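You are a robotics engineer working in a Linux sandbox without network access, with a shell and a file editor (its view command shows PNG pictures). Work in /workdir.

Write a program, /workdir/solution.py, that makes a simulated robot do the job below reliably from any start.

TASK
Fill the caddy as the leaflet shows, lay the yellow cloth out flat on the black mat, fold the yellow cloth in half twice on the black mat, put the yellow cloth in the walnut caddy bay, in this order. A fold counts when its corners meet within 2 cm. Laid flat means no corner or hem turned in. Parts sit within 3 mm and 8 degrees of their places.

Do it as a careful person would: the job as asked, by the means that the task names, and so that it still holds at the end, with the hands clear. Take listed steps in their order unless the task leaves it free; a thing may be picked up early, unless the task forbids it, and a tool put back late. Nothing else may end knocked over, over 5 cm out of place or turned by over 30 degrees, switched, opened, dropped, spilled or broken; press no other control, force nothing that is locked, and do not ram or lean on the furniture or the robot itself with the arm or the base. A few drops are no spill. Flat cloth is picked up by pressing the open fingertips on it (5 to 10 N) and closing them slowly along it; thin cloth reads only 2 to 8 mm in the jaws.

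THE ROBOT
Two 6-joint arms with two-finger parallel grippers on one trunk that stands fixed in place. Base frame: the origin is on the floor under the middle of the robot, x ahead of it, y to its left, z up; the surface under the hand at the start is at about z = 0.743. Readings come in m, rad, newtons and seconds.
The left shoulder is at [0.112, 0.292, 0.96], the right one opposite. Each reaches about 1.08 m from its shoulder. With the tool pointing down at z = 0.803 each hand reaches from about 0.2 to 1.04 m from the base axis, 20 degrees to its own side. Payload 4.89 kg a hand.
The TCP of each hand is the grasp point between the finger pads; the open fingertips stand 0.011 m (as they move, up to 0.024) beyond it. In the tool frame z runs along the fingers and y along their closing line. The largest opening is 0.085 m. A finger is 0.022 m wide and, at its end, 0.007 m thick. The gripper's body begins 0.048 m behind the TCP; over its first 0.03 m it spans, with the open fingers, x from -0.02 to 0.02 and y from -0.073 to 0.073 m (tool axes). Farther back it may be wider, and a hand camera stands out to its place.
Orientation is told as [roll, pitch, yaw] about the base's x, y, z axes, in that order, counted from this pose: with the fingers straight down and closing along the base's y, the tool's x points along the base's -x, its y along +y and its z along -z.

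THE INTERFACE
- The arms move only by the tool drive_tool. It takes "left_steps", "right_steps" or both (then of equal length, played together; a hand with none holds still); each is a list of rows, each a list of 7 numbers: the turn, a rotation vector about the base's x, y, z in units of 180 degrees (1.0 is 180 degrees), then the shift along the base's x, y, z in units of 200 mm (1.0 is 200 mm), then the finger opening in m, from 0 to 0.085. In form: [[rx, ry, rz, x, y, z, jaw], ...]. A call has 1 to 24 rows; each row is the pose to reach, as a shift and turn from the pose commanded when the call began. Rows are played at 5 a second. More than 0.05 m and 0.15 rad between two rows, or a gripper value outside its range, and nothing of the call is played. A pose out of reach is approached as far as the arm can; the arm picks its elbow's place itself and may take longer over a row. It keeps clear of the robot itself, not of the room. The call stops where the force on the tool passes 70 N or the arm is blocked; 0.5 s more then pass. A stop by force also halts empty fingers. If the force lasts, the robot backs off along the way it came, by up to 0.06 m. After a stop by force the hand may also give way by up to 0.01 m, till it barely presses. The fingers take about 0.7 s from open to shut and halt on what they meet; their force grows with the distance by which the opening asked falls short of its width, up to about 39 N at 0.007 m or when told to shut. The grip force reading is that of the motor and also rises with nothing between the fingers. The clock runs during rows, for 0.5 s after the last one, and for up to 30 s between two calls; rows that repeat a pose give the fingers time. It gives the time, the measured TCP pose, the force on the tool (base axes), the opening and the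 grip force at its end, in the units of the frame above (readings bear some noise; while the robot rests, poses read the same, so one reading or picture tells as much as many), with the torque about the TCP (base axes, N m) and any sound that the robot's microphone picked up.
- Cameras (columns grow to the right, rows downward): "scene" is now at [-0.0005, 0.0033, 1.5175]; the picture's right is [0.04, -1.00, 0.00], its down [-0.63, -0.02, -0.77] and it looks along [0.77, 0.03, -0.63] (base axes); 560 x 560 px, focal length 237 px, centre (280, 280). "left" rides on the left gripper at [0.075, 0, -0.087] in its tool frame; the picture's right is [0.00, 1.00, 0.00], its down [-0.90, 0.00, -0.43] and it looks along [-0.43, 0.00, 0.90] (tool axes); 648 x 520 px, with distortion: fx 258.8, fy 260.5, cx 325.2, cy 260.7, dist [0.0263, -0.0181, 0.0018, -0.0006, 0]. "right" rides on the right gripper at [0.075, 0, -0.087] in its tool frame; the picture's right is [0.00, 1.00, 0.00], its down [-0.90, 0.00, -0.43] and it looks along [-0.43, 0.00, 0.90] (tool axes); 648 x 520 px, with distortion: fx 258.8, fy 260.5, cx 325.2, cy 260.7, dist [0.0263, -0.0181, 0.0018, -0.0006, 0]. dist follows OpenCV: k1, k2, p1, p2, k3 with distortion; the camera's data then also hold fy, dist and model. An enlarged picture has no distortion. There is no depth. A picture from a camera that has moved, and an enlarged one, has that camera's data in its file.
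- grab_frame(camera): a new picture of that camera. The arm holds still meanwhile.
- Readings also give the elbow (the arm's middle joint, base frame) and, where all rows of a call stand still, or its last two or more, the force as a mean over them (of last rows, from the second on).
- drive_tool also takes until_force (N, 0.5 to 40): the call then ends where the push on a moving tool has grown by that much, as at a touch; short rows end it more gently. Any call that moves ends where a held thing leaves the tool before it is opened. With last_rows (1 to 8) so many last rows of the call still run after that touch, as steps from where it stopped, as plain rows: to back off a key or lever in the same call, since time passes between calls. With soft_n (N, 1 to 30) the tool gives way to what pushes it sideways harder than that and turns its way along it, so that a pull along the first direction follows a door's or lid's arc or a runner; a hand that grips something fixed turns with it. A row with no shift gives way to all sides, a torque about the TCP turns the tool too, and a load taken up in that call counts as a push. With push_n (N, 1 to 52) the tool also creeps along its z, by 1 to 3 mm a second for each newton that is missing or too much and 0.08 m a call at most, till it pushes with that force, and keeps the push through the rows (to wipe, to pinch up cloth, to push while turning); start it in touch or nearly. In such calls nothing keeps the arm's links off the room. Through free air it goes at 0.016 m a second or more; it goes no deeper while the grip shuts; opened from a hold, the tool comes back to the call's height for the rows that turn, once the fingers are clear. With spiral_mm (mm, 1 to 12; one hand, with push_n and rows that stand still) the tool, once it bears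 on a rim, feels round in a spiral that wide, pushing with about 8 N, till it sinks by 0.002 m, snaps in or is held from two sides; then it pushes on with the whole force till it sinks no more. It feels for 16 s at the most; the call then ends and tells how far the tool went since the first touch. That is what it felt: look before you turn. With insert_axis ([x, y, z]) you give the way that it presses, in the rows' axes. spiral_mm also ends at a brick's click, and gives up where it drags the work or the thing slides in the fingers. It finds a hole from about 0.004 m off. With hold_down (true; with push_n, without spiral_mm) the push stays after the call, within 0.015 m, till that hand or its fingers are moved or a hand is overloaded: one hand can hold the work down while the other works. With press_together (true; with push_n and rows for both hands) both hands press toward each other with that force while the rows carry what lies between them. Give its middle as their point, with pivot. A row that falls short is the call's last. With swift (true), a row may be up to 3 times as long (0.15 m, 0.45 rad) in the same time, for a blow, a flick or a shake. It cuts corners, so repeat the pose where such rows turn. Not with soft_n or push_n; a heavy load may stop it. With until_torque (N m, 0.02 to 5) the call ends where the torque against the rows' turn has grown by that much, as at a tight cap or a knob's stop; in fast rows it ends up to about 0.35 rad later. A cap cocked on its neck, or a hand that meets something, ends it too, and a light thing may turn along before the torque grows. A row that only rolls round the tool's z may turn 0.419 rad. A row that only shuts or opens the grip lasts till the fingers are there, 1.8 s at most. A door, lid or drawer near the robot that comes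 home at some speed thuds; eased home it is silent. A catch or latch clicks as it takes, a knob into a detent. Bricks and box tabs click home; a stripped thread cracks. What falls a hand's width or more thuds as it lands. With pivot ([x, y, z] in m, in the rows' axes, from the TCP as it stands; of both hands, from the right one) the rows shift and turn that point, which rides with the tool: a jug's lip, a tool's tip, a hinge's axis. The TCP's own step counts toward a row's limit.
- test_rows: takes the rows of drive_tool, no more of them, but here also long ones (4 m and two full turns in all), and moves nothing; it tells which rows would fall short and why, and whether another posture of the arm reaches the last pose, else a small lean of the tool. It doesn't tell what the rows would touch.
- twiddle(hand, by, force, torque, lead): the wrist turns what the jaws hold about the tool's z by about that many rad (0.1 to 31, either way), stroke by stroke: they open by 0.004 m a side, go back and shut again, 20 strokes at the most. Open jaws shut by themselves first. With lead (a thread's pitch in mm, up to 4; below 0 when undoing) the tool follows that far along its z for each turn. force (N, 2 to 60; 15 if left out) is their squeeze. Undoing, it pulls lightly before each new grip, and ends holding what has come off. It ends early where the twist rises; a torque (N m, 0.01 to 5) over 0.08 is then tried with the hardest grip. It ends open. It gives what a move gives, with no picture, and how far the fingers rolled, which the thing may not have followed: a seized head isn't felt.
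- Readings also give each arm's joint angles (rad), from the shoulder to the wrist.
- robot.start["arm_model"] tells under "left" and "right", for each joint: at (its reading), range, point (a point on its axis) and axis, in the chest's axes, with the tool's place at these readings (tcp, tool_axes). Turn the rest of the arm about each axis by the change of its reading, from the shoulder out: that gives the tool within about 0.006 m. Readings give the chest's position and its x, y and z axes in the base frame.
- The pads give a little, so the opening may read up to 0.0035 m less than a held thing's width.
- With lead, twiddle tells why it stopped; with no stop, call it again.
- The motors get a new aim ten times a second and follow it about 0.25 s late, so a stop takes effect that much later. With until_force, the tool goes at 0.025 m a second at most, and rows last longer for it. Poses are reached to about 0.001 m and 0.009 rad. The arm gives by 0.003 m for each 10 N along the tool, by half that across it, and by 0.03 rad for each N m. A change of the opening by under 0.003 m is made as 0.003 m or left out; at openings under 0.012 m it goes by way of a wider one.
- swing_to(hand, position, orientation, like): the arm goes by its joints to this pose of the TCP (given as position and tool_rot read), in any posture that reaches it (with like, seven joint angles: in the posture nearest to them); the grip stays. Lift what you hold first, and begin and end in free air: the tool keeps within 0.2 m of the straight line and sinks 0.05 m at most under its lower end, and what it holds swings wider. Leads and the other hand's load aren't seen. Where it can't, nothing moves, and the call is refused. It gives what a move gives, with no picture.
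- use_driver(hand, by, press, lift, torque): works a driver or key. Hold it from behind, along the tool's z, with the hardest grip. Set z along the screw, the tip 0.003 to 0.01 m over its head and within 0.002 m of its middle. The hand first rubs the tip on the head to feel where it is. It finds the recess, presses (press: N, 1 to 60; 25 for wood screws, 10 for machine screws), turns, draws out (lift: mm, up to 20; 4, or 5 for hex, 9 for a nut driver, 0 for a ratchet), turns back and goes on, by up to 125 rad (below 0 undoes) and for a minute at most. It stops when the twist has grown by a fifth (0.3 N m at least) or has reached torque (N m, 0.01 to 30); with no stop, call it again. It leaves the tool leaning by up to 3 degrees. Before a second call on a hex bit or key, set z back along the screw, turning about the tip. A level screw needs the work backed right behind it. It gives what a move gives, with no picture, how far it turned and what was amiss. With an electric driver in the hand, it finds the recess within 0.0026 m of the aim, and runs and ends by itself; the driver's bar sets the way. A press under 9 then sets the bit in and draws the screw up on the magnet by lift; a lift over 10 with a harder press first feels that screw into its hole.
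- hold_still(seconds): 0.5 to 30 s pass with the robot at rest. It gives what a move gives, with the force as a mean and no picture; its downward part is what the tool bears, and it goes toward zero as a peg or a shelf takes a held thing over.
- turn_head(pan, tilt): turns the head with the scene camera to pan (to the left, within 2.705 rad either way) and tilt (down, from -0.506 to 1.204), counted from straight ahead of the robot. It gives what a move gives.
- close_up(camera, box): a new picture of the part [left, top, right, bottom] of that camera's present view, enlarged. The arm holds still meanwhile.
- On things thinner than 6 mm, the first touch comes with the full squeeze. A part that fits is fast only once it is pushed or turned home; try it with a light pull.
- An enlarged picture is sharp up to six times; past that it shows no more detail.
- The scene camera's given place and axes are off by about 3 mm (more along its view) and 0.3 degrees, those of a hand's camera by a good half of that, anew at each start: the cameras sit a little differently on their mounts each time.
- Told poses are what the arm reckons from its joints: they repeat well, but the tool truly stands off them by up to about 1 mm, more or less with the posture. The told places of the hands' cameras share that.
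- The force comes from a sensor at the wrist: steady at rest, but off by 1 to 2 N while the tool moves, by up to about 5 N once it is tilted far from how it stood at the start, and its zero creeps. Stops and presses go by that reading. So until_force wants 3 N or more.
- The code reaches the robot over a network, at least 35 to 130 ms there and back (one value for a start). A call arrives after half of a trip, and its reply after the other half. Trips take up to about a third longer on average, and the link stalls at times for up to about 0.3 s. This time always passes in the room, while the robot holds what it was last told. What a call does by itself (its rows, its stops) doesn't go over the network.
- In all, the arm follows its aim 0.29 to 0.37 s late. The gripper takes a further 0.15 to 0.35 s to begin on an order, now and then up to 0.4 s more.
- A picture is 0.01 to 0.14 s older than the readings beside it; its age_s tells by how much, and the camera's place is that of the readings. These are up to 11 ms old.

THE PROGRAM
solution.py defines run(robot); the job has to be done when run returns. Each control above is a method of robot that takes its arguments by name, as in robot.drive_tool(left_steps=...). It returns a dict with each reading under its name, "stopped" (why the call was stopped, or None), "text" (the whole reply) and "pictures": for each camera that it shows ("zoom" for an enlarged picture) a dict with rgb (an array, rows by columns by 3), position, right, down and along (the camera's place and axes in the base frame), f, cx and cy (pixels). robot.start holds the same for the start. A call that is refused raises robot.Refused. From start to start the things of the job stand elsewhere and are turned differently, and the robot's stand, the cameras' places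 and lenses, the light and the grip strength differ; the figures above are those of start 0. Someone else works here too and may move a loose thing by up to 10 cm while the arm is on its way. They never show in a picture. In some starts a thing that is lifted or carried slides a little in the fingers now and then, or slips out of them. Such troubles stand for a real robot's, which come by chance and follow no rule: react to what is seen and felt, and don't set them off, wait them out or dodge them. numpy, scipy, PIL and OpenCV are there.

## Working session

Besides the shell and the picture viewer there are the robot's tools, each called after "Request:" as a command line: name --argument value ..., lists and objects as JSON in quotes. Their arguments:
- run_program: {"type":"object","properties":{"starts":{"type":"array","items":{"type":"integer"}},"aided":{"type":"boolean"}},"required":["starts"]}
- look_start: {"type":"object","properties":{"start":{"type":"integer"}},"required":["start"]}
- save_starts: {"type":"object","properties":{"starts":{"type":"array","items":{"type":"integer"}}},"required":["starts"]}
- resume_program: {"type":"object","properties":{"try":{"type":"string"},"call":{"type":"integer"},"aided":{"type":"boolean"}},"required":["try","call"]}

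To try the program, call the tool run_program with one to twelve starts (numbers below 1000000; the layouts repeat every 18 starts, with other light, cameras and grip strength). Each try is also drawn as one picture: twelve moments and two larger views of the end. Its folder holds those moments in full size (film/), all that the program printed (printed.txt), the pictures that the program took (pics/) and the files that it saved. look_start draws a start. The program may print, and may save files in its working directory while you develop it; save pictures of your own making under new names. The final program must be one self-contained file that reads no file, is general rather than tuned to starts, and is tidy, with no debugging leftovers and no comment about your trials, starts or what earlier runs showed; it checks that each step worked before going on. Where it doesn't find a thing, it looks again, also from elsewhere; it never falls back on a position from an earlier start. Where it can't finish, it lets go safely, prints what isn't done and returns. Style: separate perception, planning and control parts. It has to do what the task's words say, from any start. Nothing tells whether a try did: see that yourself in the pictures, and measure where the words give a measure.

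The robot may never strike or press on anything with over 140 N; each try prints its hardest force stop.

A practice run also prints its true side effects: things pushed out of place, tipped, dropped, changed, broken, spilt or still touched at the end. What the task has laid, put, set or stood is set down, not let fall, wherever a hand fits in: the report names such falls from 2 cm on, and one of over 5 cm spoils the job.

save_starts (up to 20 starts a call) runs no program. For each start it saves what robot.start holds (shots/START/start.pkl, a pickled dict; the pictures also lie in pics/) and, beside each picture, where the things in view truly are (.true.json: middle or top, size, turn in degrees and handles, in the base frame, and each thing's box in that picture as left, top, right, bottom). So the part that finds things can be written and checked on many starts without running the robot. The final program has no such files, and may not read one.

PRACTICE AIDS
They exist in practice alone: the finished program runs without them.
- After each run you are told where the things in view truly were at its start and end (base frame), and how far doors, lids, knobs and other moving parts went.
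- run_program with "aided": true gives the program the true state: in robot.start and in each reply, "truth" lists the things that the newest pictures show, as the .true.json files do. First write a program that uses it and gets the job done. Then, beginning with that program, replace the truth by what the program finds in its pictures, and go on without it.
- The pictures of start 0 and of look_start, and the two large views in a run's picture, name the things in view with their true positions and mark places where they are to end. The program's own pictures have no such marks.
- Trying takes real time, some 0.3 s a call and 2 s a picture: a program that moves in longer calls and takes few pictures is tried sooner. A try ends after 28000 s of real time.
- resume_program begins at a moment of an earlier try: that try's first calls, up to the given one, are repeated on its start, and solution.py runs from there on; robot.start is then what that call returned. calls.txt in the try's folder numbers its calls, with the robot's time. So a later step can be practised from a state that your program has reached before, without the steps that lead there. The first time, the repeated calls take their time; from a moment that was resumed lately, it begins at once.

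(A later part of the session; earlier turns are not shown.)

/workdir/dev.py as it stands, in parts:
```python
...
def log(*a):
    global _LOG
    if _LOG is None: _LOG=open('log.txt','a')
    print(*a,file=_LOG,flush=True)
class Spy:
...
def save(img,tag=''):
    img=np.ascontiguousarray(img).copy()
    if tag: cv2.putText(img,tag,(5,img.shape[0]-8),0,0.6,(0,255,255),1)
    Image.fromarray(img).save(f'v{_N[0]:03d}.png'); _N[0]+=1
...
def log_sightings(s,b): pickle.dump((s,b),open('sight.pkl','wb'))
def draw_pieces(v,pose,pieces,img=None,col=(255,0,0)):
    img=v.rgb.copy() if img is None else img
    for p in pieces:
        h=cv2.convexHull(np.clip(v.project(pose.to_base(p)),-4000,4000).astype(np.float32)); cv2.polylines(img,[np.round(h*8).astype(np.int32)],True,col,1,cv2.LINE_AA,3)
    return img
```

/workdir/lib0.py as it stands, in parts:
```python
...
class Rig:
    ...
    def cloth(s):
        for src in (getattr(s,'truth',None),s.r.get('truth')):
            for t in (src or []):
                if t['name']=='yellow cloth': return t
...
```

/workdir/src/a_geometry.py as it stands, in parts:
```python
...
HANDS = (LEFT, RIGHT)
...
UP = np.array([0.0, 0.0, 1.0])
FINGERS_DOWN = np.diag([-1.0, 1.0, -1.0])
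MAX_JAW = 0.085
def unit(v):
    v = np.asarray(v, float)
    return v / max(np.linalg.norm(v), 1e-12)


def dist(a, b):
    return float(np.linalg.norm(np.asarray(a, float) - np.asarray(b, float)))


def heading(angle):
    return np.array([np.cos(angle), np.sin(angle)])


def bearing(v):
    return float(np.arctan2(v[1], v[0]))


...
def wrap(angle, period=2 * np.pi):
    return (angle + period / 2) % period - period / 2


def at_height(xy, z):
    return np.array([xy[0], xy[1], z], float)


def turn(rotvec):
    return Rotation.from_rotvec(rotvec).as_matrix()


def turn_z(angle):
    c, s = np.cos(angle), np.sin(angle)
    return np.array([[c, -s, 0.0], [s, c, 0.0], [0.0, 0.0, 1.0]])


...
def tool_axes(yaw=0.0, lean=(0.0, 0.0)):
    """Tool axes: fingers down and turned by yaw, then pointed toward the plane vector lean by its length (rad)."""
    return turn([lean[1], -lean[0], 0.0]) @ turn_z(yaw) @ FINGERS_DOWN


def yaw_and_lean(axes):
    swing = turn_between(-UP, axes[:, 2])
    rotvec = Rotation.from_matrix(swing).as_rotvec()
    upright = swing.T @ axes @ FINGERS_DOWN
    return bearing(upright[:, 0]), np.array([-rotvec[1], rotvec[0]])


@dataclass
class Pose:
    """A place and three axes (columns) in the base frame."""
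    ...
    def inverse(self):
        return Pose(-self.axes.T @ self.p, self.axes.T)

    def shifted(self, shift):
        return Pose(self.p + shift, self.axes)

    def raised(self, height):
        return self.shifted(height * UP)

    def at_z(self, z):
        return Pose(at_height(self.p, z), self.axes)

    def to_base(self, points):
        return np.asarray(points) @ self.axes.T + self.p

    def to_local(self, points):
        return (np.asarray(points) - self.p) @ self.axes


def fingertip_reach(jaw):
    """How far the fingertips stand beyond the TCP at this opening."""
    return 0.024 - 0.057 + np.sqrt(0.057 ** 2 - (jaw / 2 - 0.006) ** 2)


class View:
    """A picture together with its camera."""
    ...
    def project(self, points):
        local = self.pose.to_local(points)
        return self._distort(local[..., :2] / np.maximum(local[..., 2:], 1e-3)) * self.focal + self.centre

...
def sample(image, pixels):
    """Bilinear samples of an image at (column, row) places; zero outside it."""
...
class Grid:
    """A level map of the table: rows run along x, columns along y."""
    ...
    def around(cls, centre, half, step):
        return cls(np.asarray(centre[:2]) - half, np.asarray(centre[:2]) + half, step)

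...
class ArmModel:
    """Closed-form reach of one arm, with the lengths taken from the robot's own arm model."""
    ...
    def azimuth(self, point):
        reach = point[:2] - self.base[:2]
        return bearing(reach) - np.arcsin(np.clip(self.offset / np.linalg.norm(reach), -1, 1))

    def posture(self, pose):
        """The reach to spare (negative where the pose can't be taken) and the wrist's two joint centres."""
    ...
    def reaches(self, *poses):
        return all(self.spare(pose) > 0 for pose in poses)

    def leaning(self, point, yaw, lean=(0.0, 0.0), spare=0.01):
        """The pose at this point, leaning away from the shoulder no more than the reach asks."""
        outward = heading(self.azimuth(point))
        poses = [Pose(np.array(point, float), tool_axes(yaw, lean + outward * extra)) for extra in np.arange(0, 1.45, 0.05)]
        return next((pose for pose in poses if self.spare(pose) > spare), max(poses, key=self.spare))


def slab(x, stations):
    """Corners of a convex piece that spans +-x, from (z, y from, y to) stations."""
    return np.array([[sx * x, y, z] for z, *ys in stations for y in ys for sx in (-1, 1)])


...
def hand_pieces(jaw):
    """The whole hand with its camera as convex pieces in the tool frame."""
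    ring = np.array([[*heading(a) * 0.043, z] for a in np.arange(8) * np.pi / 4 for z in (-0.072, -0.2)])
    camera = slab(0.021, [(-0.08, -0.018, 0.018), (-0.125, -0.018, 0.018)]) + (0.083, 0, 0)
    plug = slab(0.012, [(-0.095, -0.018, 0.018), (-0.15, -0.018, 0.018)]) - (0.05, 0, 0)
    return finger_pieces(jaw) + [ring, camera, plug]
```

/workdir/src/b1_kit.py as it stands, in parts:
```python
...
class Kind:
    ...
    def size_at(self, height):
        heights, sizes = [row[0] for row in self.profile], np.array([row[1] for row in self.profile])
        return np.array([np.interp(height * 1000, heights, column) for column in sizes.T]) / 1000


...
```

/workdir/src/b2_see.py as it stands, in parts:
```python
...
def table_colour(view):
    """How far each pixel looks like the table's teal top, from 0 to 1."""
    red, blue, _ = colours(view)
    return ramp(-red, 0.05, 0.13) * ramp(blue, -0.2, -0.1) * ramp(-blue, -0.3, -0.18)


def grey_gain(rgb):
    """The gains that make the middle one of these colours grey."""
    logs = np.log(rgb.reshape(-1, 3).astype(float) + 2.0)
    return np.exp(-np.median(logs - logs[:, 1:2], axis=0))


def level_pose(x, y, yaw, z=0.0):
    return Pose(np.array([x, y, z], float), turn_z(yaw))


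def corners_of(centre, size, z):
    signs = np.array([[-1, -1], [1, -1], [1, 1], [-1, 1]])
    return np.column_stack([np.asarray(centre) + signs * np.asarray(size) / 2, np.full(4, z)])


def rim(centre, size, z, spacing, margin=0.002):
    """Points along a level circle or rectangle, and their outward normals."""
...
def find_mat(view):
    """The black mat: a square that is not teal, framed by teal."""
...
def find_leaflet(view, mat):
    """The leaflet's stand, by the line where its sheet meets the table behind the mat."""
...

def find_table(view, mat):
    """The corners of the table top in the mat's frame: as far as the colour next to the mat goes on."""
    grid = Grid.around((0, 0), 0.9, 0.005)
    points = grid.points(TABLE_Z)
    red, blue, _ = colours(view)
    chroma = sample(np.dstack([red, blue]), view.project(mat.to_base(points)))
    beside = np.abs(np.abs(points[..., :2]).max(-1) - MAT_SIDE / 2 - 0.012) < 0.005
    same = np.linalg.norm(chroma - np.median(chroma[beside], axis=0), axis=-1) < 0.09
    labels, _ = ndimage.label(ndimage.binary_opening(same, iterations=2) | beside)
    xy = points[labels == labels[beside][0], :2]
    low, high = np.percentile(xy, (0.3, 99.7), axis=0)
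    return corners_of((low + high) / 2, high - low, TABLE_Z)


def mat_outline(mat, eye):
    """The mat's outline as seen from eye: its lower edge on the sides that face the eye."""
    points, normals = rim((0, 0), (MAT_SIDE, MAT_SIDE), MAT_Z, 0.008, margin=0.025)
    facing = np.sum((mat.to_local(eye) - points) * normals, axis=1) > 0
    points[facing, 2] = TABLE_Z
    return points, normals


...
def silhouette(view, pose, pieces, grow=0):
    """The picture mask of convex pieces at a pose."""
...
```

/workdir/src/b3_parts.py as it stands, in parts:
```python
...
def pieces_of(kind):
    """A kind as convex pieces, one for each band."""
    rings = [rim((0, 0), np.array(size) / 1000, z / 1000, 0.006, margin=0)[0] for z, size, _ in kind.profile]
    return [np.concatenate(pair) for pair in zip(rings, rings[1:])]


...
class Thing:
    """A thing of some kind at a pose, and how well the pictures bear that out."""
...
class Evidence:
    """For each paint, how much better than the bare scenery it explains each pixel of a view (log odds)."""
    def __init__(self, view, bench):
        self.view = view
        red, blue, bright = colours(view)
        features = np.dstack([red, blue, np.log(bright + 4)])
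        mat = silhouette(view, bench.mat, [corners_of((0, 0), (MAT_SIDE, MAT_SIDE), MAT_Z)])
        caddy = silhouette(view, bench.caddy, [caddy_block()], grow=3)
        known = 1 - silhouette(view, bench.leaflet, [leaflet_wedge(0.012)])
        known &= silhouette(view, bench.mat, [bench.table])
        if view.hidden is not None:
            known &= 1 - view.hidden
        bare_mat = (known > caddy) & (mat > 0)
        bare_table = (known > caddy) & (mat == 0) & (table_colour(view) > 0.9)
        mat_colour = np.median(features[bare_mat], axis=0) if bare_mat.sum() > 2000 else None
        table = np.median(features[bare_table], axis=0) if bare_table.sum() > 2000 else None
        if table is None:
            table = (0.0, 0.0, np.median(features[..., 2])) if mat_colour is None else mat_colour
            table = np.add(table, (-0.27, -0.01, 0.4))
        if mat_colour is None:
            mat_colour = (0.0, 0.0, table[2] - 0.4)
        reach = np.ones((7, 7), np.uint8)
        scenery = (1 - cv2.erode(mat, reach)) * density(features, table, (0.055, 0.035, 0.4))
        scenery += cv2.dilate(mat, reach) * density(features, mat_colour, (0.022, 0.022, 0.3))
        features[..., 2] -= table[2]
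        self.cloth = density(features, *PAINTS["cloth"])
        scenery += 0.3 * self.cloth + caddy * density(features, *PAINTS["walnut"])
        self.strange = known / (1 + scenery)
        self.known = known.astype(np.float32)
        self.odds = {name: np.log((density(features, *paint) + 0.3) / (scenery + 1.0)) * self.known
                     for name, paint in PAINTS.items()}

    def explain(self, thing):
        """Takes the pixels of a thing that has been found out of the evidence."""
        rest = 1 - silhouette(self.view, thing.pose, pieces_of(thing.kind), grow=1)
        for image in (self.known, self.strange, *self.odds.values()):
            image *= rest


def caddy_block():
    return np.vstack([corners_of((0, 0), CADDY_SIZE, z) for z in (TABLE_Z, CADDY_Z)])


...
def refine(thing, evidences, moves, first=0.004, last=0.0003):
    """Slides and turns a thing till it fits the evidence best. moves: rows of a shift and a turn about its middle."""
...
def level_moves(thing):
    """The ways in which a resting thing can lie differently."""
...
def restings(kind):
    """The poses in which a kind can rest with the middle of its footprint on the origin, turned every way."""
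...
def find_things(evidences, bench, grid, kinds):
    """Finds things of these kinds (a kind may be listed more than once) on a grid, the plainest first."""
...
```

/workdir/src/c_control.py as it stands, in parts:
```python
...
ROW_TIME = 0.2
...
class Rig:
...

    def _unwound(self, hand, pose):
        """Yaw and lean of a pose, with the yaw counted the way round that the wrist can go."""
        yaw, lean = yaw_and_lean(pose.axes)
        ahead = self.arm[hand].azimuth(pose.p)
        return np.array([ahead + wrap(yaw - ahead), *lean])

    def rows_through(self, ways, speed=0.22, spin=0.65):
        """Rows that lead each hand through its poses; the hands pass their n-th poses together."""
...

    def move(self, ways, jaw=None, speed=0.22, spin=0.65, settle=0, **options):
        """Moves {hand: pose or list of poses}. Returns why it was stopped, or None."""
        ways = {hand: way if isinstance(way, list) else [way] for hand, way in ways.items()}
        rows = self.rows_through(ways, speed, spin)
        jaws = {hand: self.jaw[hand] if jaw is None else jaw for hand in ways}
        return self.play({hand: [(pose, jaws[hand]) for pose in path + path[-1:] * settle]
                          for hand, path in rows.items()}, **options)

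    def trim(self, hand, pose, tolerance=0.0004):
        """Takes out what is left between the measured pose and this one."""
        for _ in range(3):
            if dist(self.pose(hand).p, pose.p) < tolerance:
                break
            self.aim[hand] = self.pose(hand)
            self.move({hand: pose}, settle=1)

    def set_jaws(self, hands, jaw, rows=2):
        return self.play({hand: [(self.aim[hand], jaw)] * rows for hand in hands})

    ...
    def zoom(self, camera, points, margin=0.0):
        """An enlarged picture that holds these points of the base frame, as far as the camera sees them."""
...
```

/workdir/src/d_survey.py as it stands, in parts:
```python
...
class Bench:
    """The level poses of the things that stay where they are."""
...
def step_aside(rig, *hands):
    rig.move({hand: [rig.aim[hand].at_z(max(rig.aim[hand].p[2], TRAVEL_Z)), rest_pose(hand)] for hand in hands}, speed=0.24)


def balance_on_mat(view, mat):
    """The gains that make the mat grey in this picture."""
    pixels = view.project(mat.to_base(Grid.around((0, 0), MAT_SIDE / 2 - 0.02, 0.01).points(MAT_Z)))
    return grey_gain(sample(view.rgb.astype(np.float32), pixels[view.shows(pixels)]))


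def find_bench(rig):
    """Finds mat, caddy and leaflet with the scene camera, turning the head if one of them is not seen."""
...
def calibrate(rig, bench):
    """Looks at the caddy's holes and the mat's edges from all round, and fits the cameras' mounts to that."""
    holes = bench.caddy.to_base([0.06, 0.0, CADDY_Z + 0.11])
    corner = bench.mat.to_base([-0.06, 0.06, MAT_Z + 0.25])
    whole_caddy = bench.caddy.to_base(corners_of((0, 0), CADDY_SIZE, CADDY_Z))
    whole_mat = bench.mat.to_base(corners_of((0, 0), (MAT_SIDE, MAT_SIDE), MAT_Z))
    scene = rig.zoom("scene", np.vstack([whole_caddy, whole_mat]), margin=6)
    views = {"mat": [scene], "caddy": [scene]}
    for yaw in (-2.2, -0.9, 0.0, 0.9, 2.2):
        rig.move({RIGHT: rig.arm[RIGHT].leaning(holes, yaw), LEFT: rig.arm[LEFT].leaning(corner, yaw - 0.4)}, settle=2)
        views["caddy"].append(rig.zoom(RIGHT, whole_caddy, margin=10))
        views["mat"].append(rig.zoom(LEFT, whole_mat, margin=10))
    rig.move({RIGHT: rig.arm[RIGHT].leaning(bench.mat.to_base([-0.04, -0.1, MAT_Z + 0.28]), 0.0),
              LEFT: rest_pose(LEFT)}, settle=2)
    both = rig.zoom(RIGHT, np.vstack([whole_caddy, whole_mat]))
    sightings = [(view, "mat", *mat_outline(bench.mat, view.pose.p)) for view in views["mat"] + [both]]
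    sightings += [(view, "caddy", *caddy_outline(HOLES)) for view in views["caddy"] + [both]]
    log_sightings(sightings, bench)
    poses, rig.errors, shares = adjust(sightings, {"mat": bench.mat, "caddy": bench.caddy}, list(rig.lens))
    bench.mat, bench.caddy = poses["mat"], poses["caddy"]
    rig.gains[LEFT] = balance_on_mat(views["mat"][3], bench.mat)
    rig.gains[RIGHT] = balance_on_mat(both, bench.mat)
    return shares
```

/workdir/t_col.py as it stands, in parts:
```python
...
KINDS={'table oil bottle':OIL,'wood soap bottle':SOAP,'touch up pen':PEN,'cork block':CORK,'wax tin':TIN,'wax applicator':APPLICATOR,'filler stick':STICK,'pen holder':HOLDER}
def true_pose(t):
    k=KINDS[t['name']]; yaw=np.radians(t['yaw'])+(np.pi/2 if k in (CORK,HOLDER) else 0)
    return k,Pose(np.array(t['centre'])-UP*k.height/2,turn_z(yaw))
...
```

```bash
cd /workdir && python - <<'E'
s=open('/workdir/src/b2_see.py').read()
a=s.index('def find_table('); b=s.index('def mat_outline(')
s=s[:a]+s[b:]
open('/workdir/src/b2_see.py','w').write(s)
s=open('/workdir/src/b3_parts.py').read()
s=s.replace('''        known &= silhouette(view, bench.mat, [bench.table])
''','''        teal = cv2.erode((table_colour(view) > 0.9).astype(np.uint8), np.ones((5, 5), np.uint8))
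        known &= convex_cover(teal | mat | caddy)
''')
s=s.replace("(mat == 0) & (table_colour(view) > 0.9)","(teal > mat)")
s=s.replace('''def caddy_block():''','''def convex_cover(mask):
    cover = np.zeros_like(mask)
    return cv2.fillConvexPoly(cover, cv2.convexHull(cv2.findNonZero(mask)), 1) if mask.any() else cover


def caddy_block():''')
s+='''

def cloth_volume(evidences, grid):
    """Points over a grid at which every view shows the cloth's colour."""
    points = np.concatenate([grid.points(z)[::2, ::2].reshape(-1, 3) for z in TABLE_Z + np.arange(0.004, 0.075, 0.007)])
    against, seen = 0.0, 0.0
    for evidence in evidences:
        pixels = evidence.view.project(points)
        known = sample(evidence.known, pixels)
        against = against + known * (sample(evidence.cloth, pixels) < 0.1)
        seen = seen + known
    return points[(against < 0.5) & (seen > 2.5)]
'''
open('/workdir/src/b3_parts.py','w').write(s)

s=open('/workdir/src/a_geometry.py').read()
s=s.replace('''

def slab(x, stations):''','''
    def angles(self, pose):
        """Yaw and lean of a pose, with the yaw counted the way round that the wrist can go."""
        yaw, lean = yaw_and_lean(pose.axes)
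        ahead = self.azimuth(pose.p)
        return np.array([ahead + wrap(yaw - ahead), *lean])

    def between(self, start, goal, count):
        """So many even steps from one pose to another."""
        first, last = self.angles(start), self.angles(goal)
        shares = np.arange(1, count + 1) / count
        return [Pose(start.p + share * (goal.p - start.p), tool_axes(yaw, lean))
                for share, (yaw, *lean) in zip(shares, first + shares[:, None] * (last - first))]


def slab(x, stations):''')
open('/workdir/src/a_geometry.py','w').write(s)

s=open('/workdir/src/c_control.py').read()
a=s.index('    def _unwound('); b=s.index('    def move(')
s=s[:a]+'''    def rows_through(self, ways, speed, spin):
        """Rows that lead each hand through its poses; the hands pass their n-th poses together."""
        rows = {hand: [self.aim[hand]] for hand in ways}
        for stage in zip(*ways.values()):
            legs = [(self.arm[hand], rows[hand][-1], goal) for hand, goal in zip(ways, stage)]
            seconds = max(max(dist(a.p, b.p) / speed, dist(arm.angles(a), arm.angles(b)) / spin) for arm, a, b in legs)
            for hand, (arm, a, b) in zip(ways, legs):
                rows[hand] += arm.between(a, b, max(1, int(np.ceil(seconds / ROW_TIME - 1e-6))))
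        return {hand: path[1:] for hand, path in rows.items()}

'''+s[b:]
open('/workdir/src/c_control.py','w').write(s)
E
cat > src/b9_plan_parts.py <<'E'


# =============================================================================
# Planning: clearances, routes and grasps
# =============================================================================

class Body:
    """Convex pieces that move as one."""

    def __init__(self, pieces):
        self.pieces = pieces
        self.corners = np.concatenate(pieces)
        self.faces = [np.unique(spatial.ConvexHull(piece).equations.round(6), axis=0) for piece in pieces]

    def gap(self, pose, points, limit=0.03):
        """How near the nearest of these points is to the body at this pose, up to a limit."""
        corners = pose.to_base(self.corners)
        near = np.all((points > corners.min(0) - limit) & (points < corners.max(0) + limit), axis=1)
        local = pose.to_local(points[near])
        for piece, faces in zip(self.pieces, self.faces):
            close = local[np.all((local > piece.min(0) - limit) & (local < piece.max(0) + limit), axis=1)]
            if len(close):
                limit = min(limit, float((close @ faces[:, :3].T + faces[:, 3]).max(1).min()))
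                if limit <= 0:
                    break
        return limit

    def lowest(self, pose):
        return float(pose.to_base(self.corners)[:, 2].min())


@functools.lru_cache(maxsize=None)
def hand_body(jaw):
    return Body(hand_pieces(jaw))


def loaded_hand_body(jaw, kind, held):
    """The hand with a thing of this kind at the pose held in the tool frame."""
    return Body(hand_pieces(jaw) + [held.to_base(np.concatenate(pieces_of(kind)))])


def furniture_points(bench):
    """Points on the caddy and the leaflet."""
    top = Grid.around((0, 0), max(CADDY_SIZE) / 2, 0.005).points(CADDY_Z).reshape(-1, 3)
    top = top[np.all(np.abs(top[:, :2]) <= np.array(CADDY_SIZE) / 2, axis=1)
              & np.any(np.abs(top[:, :2] - BAY_CENTRE) >= np.array(BAY_SIZE) / 2, axis=1)]
    rims = [rim(centre, size, CADDY_Z, 0.004, 0)[0] for centre, size in (((0, 0), CADDY_SIZE), (BAY_CENTRE, BAY_SIZE))]
    depth, width, height = np.array(LEAFLET_SIZE) + (0.02, 0.024, 0.005)
    sheet = [rim((0, 0), (0.03 + (depth - 0.03) * (1 - share), width), TABLE_Z + height * share, 0.009, 0)[0]
             for share in np.linspace(0, 1, 30)]
    return np.vstack([bench.caddy.to_base(np.vstack([top, *rims])), bench.leaflet.to_base(np.vstack(sheet))])


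class World:
    """What is known of the table: the fixed things, the loose ones, the parts already set in, and the cloth."""

    def __init__(self, bench):
        self.bench = bench
        self.loose, self.seated = [], []
        self.cloth = np.zeros((0, 3))

    def obstacles(self, but=None):
        things = [thing.points() for thing in self.loose + self.seated if thing is not but]
        return np.vstack([furniture_points(self.bench), self.cloth, *things])


def room(arm, body, pose, obstacles):
    """The clearance of a hand and its wrist at a pose; negative where the arm can't take it."""
    spare, *joints = arm.posture(pose)
    if spare <= 0.002:
        return -1.0
    high = obstacles[obstacles[:, 2] > min(joint[2] for joint in joints) - 0.1]
    wrist = min((np.linalg.norm(high - joint, axis=1).min(initial=1.0) for joint in joints)) - 0.07
    return min(body.gap(pose, obstacles), wrist, *(joint[2] - MAT_Z - 0.07 for joint in joints))


def route(arm, body, start, goal, obstacles, bench, lift=0.0):
    """Poses that lead up, across and down to above the goal, as low as is clear; None where there are none."""
    lobby = bench.mat.to_base([-0.06, 0.0, 0.0])
    detours = [[], [Pose(np.array([min(start.p[0], lobby[0]), start.p[1], 0.0]), start.axes)],
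               [Pose(np.array([min(goal.p[0], lobby[0]), goal.p[1], 0.0]), goal.axes)]]
    detours.append(detours[1] + detours[2])
    for floor, detour in itertools.product(MAT_Z + np.array([0.025, 0.05, 0.075, 0.11, 0.16]), detours):
        stops = [pose.raised(max(floor - body.lowest(pose), extra)) for pose, extra in ((start, lift), (goal, 0.0))]
        stops[1:1] = [pose.raised(floor - body.lowest(pose)) for pose in detour]
        steps = (pose for a, b in zip(stops, stops[1:])
                 for pose in [a] + arm.between(a, b, 1 + int(dist(a.p, b.p) / 0.02 + dist(arm.angles(a), arm.angles(b)) / 0.2)))
        if all(room(arm, body, pose, obstacles) > 0.012 and body.lowest(pose) > MAT_Z + 0.012 for pose in steps):
            return stops
    return None


@dataclass
class Grasp:
    """A way to hold a part: the tool's pose in the part's frame, the width held, and the part's turn as the jaws shut."""
    tool: Pose
    width: float
    skew: float = 0.0

    def on(self, pose):
        return pose @ level_pose(0, 0, self.skew) @ self.tool


def grasps_of(thing, ground):
    """All grasps of a part with the jaws closing level, and the fingertips above the ground."""
    kind = thing.kind
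    size = np.resize(kind.size_at(kind.hold), 2)
    angles = np.radians(np.arange(0, 360, 15 if kind.is_round else 90))
    skews = (0.0,) if kind.is_round or not thing.upright else (0.0, -0.22, 0.22, -0.44, 0.44)
    for angle, skew, pitch in itertools.product(angles, skews, np.radians(np.arange(-70, 71, 7))):
        axes = turn_z(angle) @ turn([0, pitch, 0]) @ FINGERS_DOWN
        width = float(size[int(abs(axes[1, 1]) > 0.7)])
        grasp = Grasp(Pose(kind.hold * UP - axes[:, 2] * (fingertip_reach(width) - kind.bite), axes), width, skew)
        tool = grasp.on(thing.pose)
        if abs(tool.axes[2, 1]) < 0.15 and tool.axes[2, 2] < -0.33:
            tips = tool.to_base([[side * 0.011, 0, fingertip_reach(width)] for side in (-1, 1)])
            rise = max(0.0, ground + 0.002 - tips[:, 2].min())
            yield replace(grasp, tool=grasp.tool.shifted(thing.pose.axes.T @ UP * rise))


def strain(arm, pose):
    """How awkward a pose is for the arm: by its lean and the turn of the wrist."""
    yaw, *lean = arm.angles(pose)
    twist = abs(yaw - arm.azimuth(pose.p))
    return np.hypot(*lean) + 0.04 * twist + 2 * max(0.0, twist - 2.3)


@dataclass
class Transfer:
    """A plan to take a part with a hand and set it down at a goal."""
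    hand: str
    part: Thing
    grasp: Grasp
    goal: Pose
    jaw: float
    cost: float

    @property
    def release_jaw(self):
        return round(self.grasp.width + 0.008, 3)


def plan_transfer(hand, arm, part, goals, world, precise):
    """The best way to bring a part to one of these poses; precise rules out grasps that would turn the part."""
    obstacles = world.obstacles(but=part)
    own = part.points()
    options = []
    for grasp in grasps_of(part, own[:, 2].min()):
        pick = grasp.on(part.pose)
        if (precise and grasp.skew) or not arm.reaches(pick, pick.raised(0.11)):
            continue
        places = [(goal, goal @ grasp.tool) for goal in goals]
        costs = [strain(arm, place) + 0.05 * abs(arm.angles(place)[0] - arm.angles(pick)[0]) for _, place in places]
        base = strain(arm, pick) + 1.5 * abs(grasp.skew) + 8 * grasp.width
        options += [(base + costs[i], grasp, pick, *places[i]) for i in np.argsort(costs)[:4]]
    best = None
    for cost, grasp, pick, goal, place in sorted(options, key=lambda option: option[0]):
        if best and cost >= best.cost:
            break
        if not arm.reaches(place, place.raised(0.07)):
            continue
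        for play, penalty in ((0.008, 0.0), (0.0045, 0.15)):
            span = np.ptp(pick.to_local(own)[:, 1]) if grasp.skew else grasp.width
            plan = Transfer(hand, part, grasp, goal, round(min(span + 2 * play, MAX_JAW), 3), cost + penalty)
            at_pick = room(arm, hand_body(plan.jaw), pick, obstacles)
            if at_pick < 0.002 or hand_body(plan.jaw).gap(pick, own) < 0.002:
                continue
            leaving = hand_body(plan.release_jaw)
            at_place = room(arm, leaving, place, obstacles)
            if at_place < 0.002 or min(leaving.lowest(place), hand_body(plan.jaw).lowest(pick) + 0.003) < MAT_Z + 0.001:
                break
            plan.cost += 80 * max(0.0, 0.012 - at_pick) + 40 * max(0.0, 0.006 - at_place)
            if best is None or plan.cost < best.cost:
                carrier = loaded_hand_body(grasp.width, part.kind, grasp.tool.inverse())
                if route(arm, carrier, pick, place, obstacles, world.bench):
                    best = plan
    return best


def seats(hole, caddy):
    """The poses in which a part sits in its hole."""
    count = 24 if hole.kind.is_round else 4 if hole.size[0] == hole.size[1] else 2
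    return [caddy @ level_pose(*hole.centre, 2 * np.pi * n / count, CADDY_Z - HOLE_DEPTH) for n in range(count)]


def plan_next_move(arms, part, hole, world):
    """Straight into its hole if a hand can do that; else onto the mat, upright if that can be done in one go."""
    mat = world.bench.mat
    others = world.obstacles(but=part)[:, :2]
    spots = [mat.to_base([x, y, MAT_Z]) for x, y in ((-0.05, -0.02), (-0.12, -0.05), (0.0, -0.07), (-0.05, 0.06), (-0.12, 0.06))]
    spot = max(spots, key=lambda spot: min(0.11, np.linalg.norm(others - spot[:2], axis=1).min()))
    yaws = np.radians(np.arange(0, 360, 30))
    resting = part.pose.shifted(-at_height(part.middle, part.points()[:, 2].min()))
    stages = [(seats(hole, world.bench.caddy), True)] if part.upright else []
    stages += [([level_pose(*spot[:2], yaw, MAT_Z) for yaw in yaws], False),
               ([level_pose(*spot[:2], yaw, MAT_Z) @ resting for yaw in yaws], False)]
    for goals, into_hole in stages:
        plans = [plan_transfer(hand, arms[hand], part, goals, world, into_hole) for hand in HANDS]
        plans = [plan for plan in plans if plan and (plan.cost < 1.3 or not into_hole or dist(part.pose.p, spot) < 0.05)]
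        if plans:
            return min(plans, key=lambda plan: plan.cost), into_hole
    return None, False
E
cat > t_plan.py <<'E'
from dev import *
import colstat
from t_col import KINDS,true_pose
for s in range(18):
    d=pickle.load(open(f'shots/{s}/start.pkl','rb')); T=colstat.things(s)
    v=View(d['pictures']['scene'],'scene'); v.gain=grey_gain(v.rgb); m=find_mat(v); v.gain=balance_on_mat(v,m); lf=find_leaflet(v,m)
    m=np.array([t for t in T if t['name']=='black mat'][0]['top'])
    b=Bench(level_pose(m[0],m[1],0),level_pose(m[0]-0.005,m[1]-0.32,0),lf)
    W=World(b); W.loose=[Thing(*true_pose(t)) for t in T if t['name'] in KINDS]
    for th,t in zip(W.loose,[t for t in T if t['name'] in KINDS]):
        if t.get('tilt'): th.pose=restings(STICK)[-3].shifted(at_height(t['centre'],0.74))
    arms={h:ArmModel(d['arm_model'][h],np.array(d['chest position'])) for h in HANDS}
    t0=time.time(); out=[]
    for hole in HOLES:
        c=[t for t in W.loose if t.kind is hole.kind]
        if not c: continue
        part=c[0]; o=hole.kind.name[:4]
        for k in range(3):
            p,into=plan_next_move(arms,part,hole,W)
            if p is None: o+=' NONE'; break
            o+=f' {p.hand[0]}{p.cost:.1f}'
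            part.pose=p.goal
            if into: break
        W.loose=[t for t in W.loose if t is not part]; W.seated.append(part); out.append(o)
    print(s,round(time.time()-t0),'|'.join(out),flush=True)
E
timeout 550 python t_plan.py
```

```text
0 48 oil  l1.1|soap r1.0|cork l0.2 r0.3|pen l0.1 r0.1|appl l1.0|wax  l0.7|fill l0.1 r0.1|fill r0.9|fill l0.1 r0.2
1 92 oil  l0.3 r0.3|soap l0.7 r0.3|cork l0.3 r0.3|pen l0.1 r0.1|appl l0.2 r0.2|wax  l0.4 r0.4|fill r0.9|fill l0.6 r0.2|fill r0.7
2 57 oil  r0.5|soap l0.3 r0.3|cork r1.2|pen l0.1 r0.1|appl l1.2|wax  l1.3|fill l0.1 r0.1|fill r0.2|fill r0.9
3 54 oil  l1.0|soap l0.3 r0.3|cork l0.2 r0.3|pen l0.1 r0.1|appl r0.7|wax  l0.7|fill l0.1 r0.2|fill l0.2 r0.2|fill r0.2
4 78 oil  l1.3|soap l0.5 r0.3|cork l0.3 r0.3|pen l0.1 r0.1|appl l1.4 r0.2|wax  l0.4 r0.4|fill l0.5 r0.2|fill r1.2|fill l0.1 r0.2
5 70 oil  l0.3 r0.3|soap r1.0|cork l0.2 r0.3|pen l0.1 r0.1|appl l1.2|wax  r0.4|fill l0.4 r0.1|fill r0.4|fill r1.0
6 78 oil  l0.3 r0.3|soap l0.2 r0.3|cork l0.9 r0.3|pen l0.4 r0.1|appl l0.2 r0.2|wax  r0.7|fill l1.8 r0.1|fill r1.2|fill l0.4 r0.2
```

```bash
cd /workdir && python - <<'E'
s=open('/workdir/src/a_geometry.py').read()
s=s.replace('''def turn(rotvec):
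    return Rotation.from_rotvec(rotvec).as_matrix()
''','''def turn(rotvec):
    return cv2.Rodrigues(np.array(rotvec, float))[0]
''')
a=s.index('def yaw_and_lean('); b=s.index('@dataclass\nclass Pose')
s=s[:a]+'''def yaw_and_lean(axes):
    lean = unit(axes[:2, 2]) * np.arctan2(np.hypot(*axes[:2, 2]), -axes[2, 2])
    upright = turn([-lean[1], lean[0], 0.0]) @ axes @ FINGERS_DOWN
    return bearing(upright[:, 0]), lean


'''+s[b:]
open('/workdir/src/a_geometry.py','w').write(s)
s=open('/workdir/src/b9_plan_parts.py').read()
a=s.index('def plan_transfer('); b=s.index('def seats(')
s=s[:a]+'''def plan_transfer(hand, arm, part, goals, world, budget, skew=True):
    """The least awkward way to bring a part to one of these poses, if there is one that costs less than the budget."""
    obstacles = world.obstacles(but=part)
    own = part.points()
    grasps = [(strain(arm, grasp.on(part.pose)) + 1.5 * abs(grasp.skew) + 4 * grasp.width, grasp)
              for grasp in grasps_of(part, own[:, 2].min()) if skew or not grasp.skew]
    best = None
    for cost, grasp in sorted(grasps, key=lambda option: option[0]):
        pick = grasp.on(part.pose)
        cost += np.linalg.norm(yaw_and_lean(goals[0].axes @ grasp.tool.axes)[1])
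        if cost >= budget or not arm.reaches(pick, pick.raised(0.11)):
            continue
        jaw, penalty = approach_opening(arm, grasp, pick, own, obstacles)
        turns = [abs(arm.angles(goal @ grasp.tool)[0] - arm.angles(pick)[0]) for goal in goals] if cost + penalty < budget else []
        for index in np.argsort(turns):
            plan = Transfer(hand, part, grasp, goals[index], jaw, cost + penalty + 0.04 * turns[index])
            place, leaving = plan.goal @ grasp.tool, hand_body(plan.release_jaw)
            plan.cost += strain(arm, place) - np.linalg.norm(yaw_and_lean(place.axes)[1])
            if plan.cost >= budget or not arm.reaches(place.raised(0.07)) or leaving.lowest(place) < MAT_Z + 0.001:
                continue
            at_place = room(arm, leaving, place, obstacles)
            plan.cost += 40 * max(0.0, 0.006 - at_place)
            if at_place > 0.002 and plan.cost < budget and route(
                    arm, loaded_hand_body(grasp.width, part.kind, grasp.tool.inverse()), pick, place, obstacles, world.bench):
                best, budget = plan, plan.cost - 0.02
    return best


def approach_opening(arm, grasp, pick, own, obstacles):
    """The opening with which the hand comes down on a part, and what its nearness to other things costs."""
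    span = np.ptp(pick.to_local(own)[:, 1]) if grasp.skew else grasp.width
    choices = [(MAX_JAW, np.inf)]
    for play, penalty in ((0.008, 0.0), (0.0045, 0.15)):
        jaw = round(min(span + 2 * play, MAX_JAW), 3)
        body = hand_body(jaw)
        clearance = room(arm, body, pick, obstacles)
        if clearance > 0.002 and body.gap(pick, own) > 0.002 and body.lowest(pick) > own[:, 2].min() + 0.001:
            choices.append((jaw, penalty + 80 * max(0.0, 0.012 - clearance)))
    return min(choices, key=lambda choice: choice[1])


'''+s[b:]
a=s.index('    stages = [(seats(');
s=s[:a]+'''    direct = 3.0 if dist(part.pose.p, spot) < 0.05 else 0.5
    stages = [(seats(hole, world.bench.caddy), True, direct)] if part.upright else []
    stages += [([level_pose(*spot[:2], yaw, MAT_Z) for yaw in yaws], False, 4.0),
               ([level_pose(*spot[:2], yaw, MAT_Z) @ resting for yaw in yaws], False, 4.0)]
    for goals, into_hole, budget in stages:
        best = None
        for hand in sorted(HANDS, key=lambda hand: dist(arms[hand].base, part.middle)):
            best = plan_transfer(hand, arms[hand], part, goals, world, best.cost if best else budget, not into_hole) or best
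        if best:
            return best, into_hole
    return None, False
'''
open('/workdir/src/b9_plan_parts.py','w').write(s)
E
timeout 550 python t_plan.py
```

```text
0 16 oil  l0.2 r0.2|soap l0.1 r0.2|cork l0.1 r0.2|pen l0.1 r0.1|appl l0.1 r0.1|wax  l0.2 r0.2|fill l0.1 r0.1|fill l0.1 r0.2|fill l0.1 r0.1
1 15 oil  l0.2 r0.1|soap l0.6 r0.2|cork l0.2 r0.2|pen l0.1 r0.1|appl l0.1 r0.1|wax  l0.2 r0.2|fill l0.1 r0.1|fill l0.6 r0.1|fill l0.1 r0.1
2 14 oil  r0.4|soap l0.2 r0.2|cork l0.1 r0.2|pen l0.1 r0.1|appl l0.1 r0.1|wax  l0.2 r0.2|fill l0.1 r0.1|fill r0.1|fill l0.1 r0.1
3 16 oil  l0.2 r0.2|soap l0.2 r0.2|cork l0.1 r0.2|pen l0.1 r0.1|appl l0.1 r0.1|wax  l0.2 r0.2|fill l0.1 r0.1|fill l0.1 r0.1|fill r0.1
4 34 oil  l0.2 r0.2|soap l0.4 r0.2|cork l0.2 r0.2|pen l0.1 r0.1|appl l1.3 r0.1|wax  l0.2 r0.2|fill l0.5 r0.1|fill l0.1 r0.1|fill l0.1 r0.1
5 15 oil  l0.2 r0.2|soap l0.1 r0.2|cork l0.1 r0.2|pen l0.1 r0.1|appl l0.1 r0.1|wax  r0.2|fill l0.3 r0.1|fill r0.4|fill l0.1 r0.2
6 17 oil  l0.2 r0.1|soap l0.1 r0.2|cork l0.8 r0.2|pen l0.3 r0.1|appl l0.1 r0.1|wax  l0.2 r0.2|fill l1.7 r0.1|fill l0.1 r0.1|fill l0.3 r0.1
7 10 oil  l0.2 r0.1|soap l0.1 r0.2|cork r0.3|pen l0.1 r0.1|appl l0.2 r0.1|wax  l0.2 r0.2|fill l0.1 r0.1|fill l0.8 r0.1|fill l0.1 r0.1
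8 8 oil  l0.2|soap l0.1 r0.2|cork l0.2 r0.2|pen l0.1 r0.1|appl l0.4|wax  l0.2|fill l0.1 r0.1|fill r0.1|fill r0.1
9 10 oil  l0.4 r0.1|soap l0.1 r0.2|cork l1.2 r0.2|pen l0.6 r0.1|appl l0.1 r0.1|wax  l0.2 r0.2|fill l0.1 r0.1|fill l0.1 r0.1
10 11 oil  l0.2 r0.1|soap l0.1 r0.2|cork l0.9 r0.2|pen l0.3 r0.1|appl l0.4 r0.1|wax  l0.2 r0.2|fill l0.1 r0.1|fill l0.1 r0.1|fill l0.3 r0.1
11 10 oil  l0.4 r0.1|soap l0.1 r0.2|cork l0.1 r0.2|pen l0.1 r0.1|appl l0.1 r0.1|wax  l0.2 r0.2|fill l0.1 r0.1|fill l0.1 r0.1|fill r0.1
12 12 oil  l0.2 r0.1|soap l0.1 r0.2|cork l0.1 r0.2|pen l0.1 r0.1|appl l0.1 r0.1|wax  l0.2 r0.2|fill l0.1 r0.1|fill r0.4|fill l0.1 r0.1
13 14 oil  l0.2 r0.2|soap l0.2 r0.2|cork l0.2 r0.2|pen l0.1 r0.1|appl l0.4|wax  l0.3|fill l0.1 r0.1|fill l0.1 r0.1|fill l0.1 r0.2
14 12 oil  l0.2 r0.1|soap l1.4 r0.2|cork l0.4 r0.2|pen l0.1 r0.1|appl l0.1 r0.1|wax  r0.2|fill l0.8 r0.1|fill l0.1 r0.1|fill r0.4
15 10 oil  l0.2 r0.1|soap l0.1 r0.2|cork l0.2 r0.2|pen l0.1 r0.1|appl l0.1 r0.1|wax  r0.2|fill l0.1 r0.1|fill l0.1 r0.1|fill l0.1 r0.1
16 16 oil  l0.2 r0.2|soap l0.1 r0.2|cork l0.1 r0.3|pen l0.1 r0.1|appl l0.1 r0.1|wax  l0.2|fill l0.1 r0.1|fill l0.1 r0.2|fill l0.2 r0.1
17 11 oil  l0.2|soap l0.2 r0.2|cork r0.2|pen l0.1 r0.1|appl r0.4|wax  l0.2|fill l0.1 r0.1|fill l0.1 r0.1|fill r0.2
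```

```bash
cd /workdir && python - <<'E'
s=open('/workdir/src/b9_plan_parts.py').read()
s=s.replace('''        for hand in sorted(HANDS, key=lambda hand: dist(arms[hand].base, part.middle)):''','''        for hand in [RIGHT] if into_hole else sorted(HANDS, key=lambda hand: dist(arms[hand].base, part.middle)):''')
s=s.replace('"""Straight into its hole if a hand can do that;','"""Straight into its hole if the right hand can do that;')
open('/workdir/src/b9_plan_parts.py','w').write(s)
s=open('/workdir/src/d_survey.py').read()
s=s.replace("    log_sightings(sightings, bench)\n","")
open('/workdir/src/d_survey.py','w').write(s)
E
cat > src/e_parts.py <<'E'


# =============================================================================
# The job, second stage: filling the caddy
# =============================================================================

OVERLOOK_Z = 1.07


def overlook(rig, hand, spot, yaw):
    """A high pose from which the hand's camera looks down on this spot."""
    return rig.arm[hand].leaning(at_height(np.asarray(spot[:2]) + 0.04 * heading(yaw), OVERLOOK_Z), yaw)


def rise_to(rig, hand, pose, jaw=None):
    """Goes to a high pose by way of that height."""
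    here = rig.aim[hand]
    above = rig.arm[hand].leaning(at_height(here.p, max(here.p[2], 1.04)), *yaw_and_lean(here.axes))
    rig.move({hand: [above, pose]}, jaw=jaw, speed=0.24, spin=0.72, settle=2)


def survey(rig, world, wanted, side=LEFT):
    """Finds these kinds of parts, the pen holder and the cloth on one hand's side of the table."""
    bench, out = world.bench, OUTWARD[side]
    area = bench.mat.to_base(corners_of((0.1, 0.27 * out), (0.7, 0.7), TABLE_Z))
    step_aside(rig, *HANDS)
    views = [rig.zoom("scene", area)]
    for x, y, yaw in ((-0.08, 0.44, -1.57), (0.2, 0.44, -1.57), (0.2, 0.28, 1.57), (-0.08, 0.28, 1.57), (0.0, 0.02, 1.57)):
        rise_to(rig, side, overlook(rig, side, bench.mat.to_base([x, y * out, 0.0]), yaw * out), MAX_JAW)
        views.append(rig.zoom(side, area))
    evidences = [Evidence(view, bench) for view in views]
    for thing, evidence in itertools.product(world.seated, evidences):
        evidence.explain(thing)
    grid = Grid(area.min(0), area.max(0), 0.004)
    found = find_things(evidences, bench, grid, wanted + [HOLDER])
    note('survey', views=views, found=found, bench=bench)
    return found, cloth_volume(evidences, grid)


def travel(rig, world, hand, body, goal, but=None, lift=0.0, **options):
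    """Goes clear of everything to above a pose. Returns why it was stopped, or None."""
    way = route(rig.arm[hand], body, rig.aim[hand], goal, world.obstacles(but), world.bench, lift)
    return rig.move({hand: way}, settle=1, **options) if way else "no clear way"


def look_closely(rig, world, hand, part):
    """The part as the hand's camera sees it now."""
    evidence = Evidence(rig.zoom(hand, part.points(), margin=30), world.bench)
    for other in world.loose + world.seated:
        if other is not part and dist(other.middle, evidence.view.pose.p) < dist(part.middle, evidence.view.pose.p):
            evidence.explain(other)
    seen = refine(part, [evidence], level_moves(part), first=0.002, last=0.0002)
    note('close', views=[evidence.view], found=[seen], bench=world.bench)
    return seen


def pick_up(rig, world, plan):
    """Grips the part of a plan. Returns its pose in the tool frame, or None where it isn't held."""
    hand, part, body = plan.hand, plan.part, hand_body(plan.jaw)
    hover = plan.grasp.on(part.pose)
    hover = hover.raised(part.points()[:, 2].max() + 0.025 - body.lowest(hover))
    if travel(rig, world, hand, body, hover, jaw=plan.jaw) or rig.move({hand: hover}, settle=2):
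        return None
    seen = look_closely(rig, world, hand, part)
    if seen.quality < 0.4 or dist(seen.middle, part.middle) > 0.006:
        return None
    part.pose = seen.pose
    pick = plan.grasp.on(part.pose)
    rig.move({hand: pick.at_z(hover.p[2] - 0.015)}, settle=1)
    if not rig.move({hand: pick}, until_force=6, settle=1):
        rig.trim(hand, pick)
        rig.play({hand: [(pick, jaw) for jaw in (plan.grasp.width + 0.002, plan.grasp.width - 0.004, 0.0, 0.0)]})
        if -0.0045 < rig.width(hand) - plan.grasp.width < 0.002:
            held = rig.pose(hand).inverse() @ part.pose @ level_pose(0, 0, plan.grasp.skew)
            return held.shifted(np.array([0.0, -held.to_base(part.kind.hold * UP)[1], 0.0]))
    let_go(rig, world, plan, plan.jaw)
    return None


def let_go(rig, world, plan, jaw):
    """Opens the hand and lifts it clear of the part."""
    hand = plan.hand
    rig.set_jaws([hand], jaw, rows=3)
    rise = plan.part.points()[:, 2].max() + 0.02 - hand_body(jaw).lowest(rig.aim[hand])
    rig.move({hand: rig.aim[hand].raised(max(rise, 0.02))}, speed=0.12)


def set_down(rig, hand, place):
    """Lowers what the hand holds till it rests. Returns how far above the place the hand stopped."""
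    if not rig.move({hand: place.raised(0.004)}, until_force=3.5):
        rig.move({hand: place.raised(-0.006)}, speed=0.006, until_force=3.5)
    return rig.pose(hand).p[2] - place.p[2]


def insert(rig, hand, seat):
    """Feels what the hand holds into its hole. Returns how far above its seat it stopped."""
    above = seat.raised(HOLE_DEPTH + 0.004)
    if not rig.move({hand: above}, until_force=4, settle=1):
        rig.trim(hand, above)
        rig.move({hand: seat.raised(-0.005)}, speed=0.008, until_force=4)
    note('touch', rest=rig.pose(hand).p - seat.p)
    if rig.pose(hand).p[2] - seat.p[2] > 0.004:
        rig.play({hand: [(rig.aim[hand], 0.0)] * 8}, push_n=9, spiral_mm=4, insert_axis=[0, 0, -1])
        note('spiral', rest=rig.pose(hand).p - seat.p, text=rig.reading['text'][:300])
    return rig.pose(hand).p[2] - seat.p[2]


def carry_out(rig, world, plan, into_hole):
    """Takes a part and sets it down as planned. Returns whether it got there."""
    hand, part = plan.hand, plan.part
    step_aside(rig, *(other for other in HANDS if other != hand))
    held = pick_up(rig, world, plan)
    if held is None:
        return False
    note('picked', rig=rig, hand=hand, held=held, part=part)
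    place = plan.goal @ held.inverse()
    body = loaded_hand_body(plan.grasp.width, part.kind, held)
    if part.pose.p[2] > MAT_Z + 0.002:
        rig.move({hand: rig.aim[hand].raised(0.025)}, speed=0.03)
    stopped = travel(rig, world, hand, body, place.raised(0.018 + into_hole * HOLE_DEPTH), but=part, speed=0.18)
    note('carried', rig=rig, hand=hand, held=held, part=part, stopped=stopped)
    if stopped or rig.width(hand) < plan.grasp.width - 0.006:
        return False
    rig.move({hand: place.raised(0.018 + into_hole * HOLE_DEPTH)}, settle=1)
    gap = insert(rig, hand, place) if into_hole else set_down(rig, hand, place)
    part.pose = Pose(at_height((rig.pose(hand) @ held).p, plan.goal.p[2]), plan.goal.axes)
    let_go(rig, world, plan, plan.release_jaw)
    note('put', rig=rig, hand=hand, part=part, gap=gap, goal=plan.goal)
    return True


def fill_caddy(rig, world):
    world.loose, world.cloth = survey(rig, world, [hole.kind for hole in HOLES])
    for index, hole in enumerate(HOLES):
        for _ in range(6):
            choices = [plan_next_move(rig.arm, part, hole, world) for part in world.loose if part.kind is hole.kind]
            choices = [choice for choice in choices if choice[0]]
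            if choices:
                plan, into_hole = min(choices, key=lambda choice: (not choice[1], choice[0].cost))
                note('plan', name=hole.kind.name, hand=plan.hand, into=into_hole, cost=plan.cost, jaw=plan.jaw)
                if carry_out(rig, world, plan, into_hole):
                    if into_hole:
                        world.loose = [thing for thing in world.loose if thing is not plan.part]
                        world.seated.append(plan.part)
                        break
                    continue
            world.loose, world.cloth = survey(rig, world, [later.kind for later in HOLES[index:]])
E
cat >> dev.py <<'E'
NAMES={'table oil bottle':OIL,'wood soap bottle':SOAP,'touch up pen':PEN,'cork block':CORK,'wax tin':TIN,'wax applicator':APPLICATOR,'filler stick':STICK,'pen holder':HOLDER}
SPY=[None]; _K=[0]
def nearest_true(kind,p):
    c=[t for t in (SPY[0].truth or []) if NAMES.get(t['name']) is kind]
    return min(c,key=lambda t:dist(t['centre'],p)) if c else None
def vs_truth(th):
    t=nearest_true(th.kind,th.middle)
    if t is None: return 'no truth'
    return f"true-est {((t['centre']-th.middle)*1000).round(1)} tilt {t.get('tilt')} yaw {t.get('yaw')} (est {np.degrees(bearing(th.pose.axes[:,0])):.0f})"
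def note(tag,**k):
    aided=SPY[0] is not None and SPY[0].truth is not None
    if 'views' in k:
        pickle.dump((k,SPY[0].truth),open(f'n{_K[0]:03d}_{tag}.pkl','wb'))
        v=k['views'][min(3,len(k['views'])-1)]; o=v.rgb.copy()
        for f in k.get('found',[]):
            draw_pieces(v,f.pose,pieces_of(f.kind),o); log('>>',_K[0],tag,f.kind.name,'up' if f.upright else 'LYING',f.middle,round(f.gain),round(f.quality,2),vs_truth(f) if aided else '')
        Image.fromarray(o).save(f'n{_K[0]:03d}_{tag}.jpg'); _K[0]+=1
    elif 'rig' in k:
        rig=k.pop('rig'); part=k.pop('part'); h=k['hand']
        th=Thing(part.kind,rig.pose(h)@k.pop('held')) if 'held' in k else part
        if aided and tag!='picked':
            v=rig.zoom(h,th.points(),30); pickle.dump((v,th,rig.pose(h),rig.width(h),SPY[0].truth),open(f'n{_K[0]:03d}_{tag}.pkl','wb'))
            Image.fromarray(draw_pieces(v,th.pose,pieces_of(th.kind))).save(f'n{_K[0]:03d}_{tag}.jpg'); _K[0]+=1
        g=k.pop('goal',None)
        log('>>',_K[0]-1,tag,part.kind.name,k,'w',rig.width(h),vs_truth(th) if aided and tag!='picked' else '', ('goal '+vs_truth(Thing(part.kind,g))) if g and aided else '')
    else: log('>>',tag,k)
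def begin(robot):
    SPY[0]=Spy(robot); return Rig(SPY[0])
E
cat > solution.py <<'E'
import sys,os
sys.path.insert(0,'/workdir')
from dev import *
def run(robot):
    rig=begin(robot)
    step_aside(rig,*HANDS)
    b=find_bench(rig); log(b)
    sh=calibrate(rig,b); log(np.round(sh,2))
    fill_caddy(rig,World(b))
E
```

```text
(no output)
```

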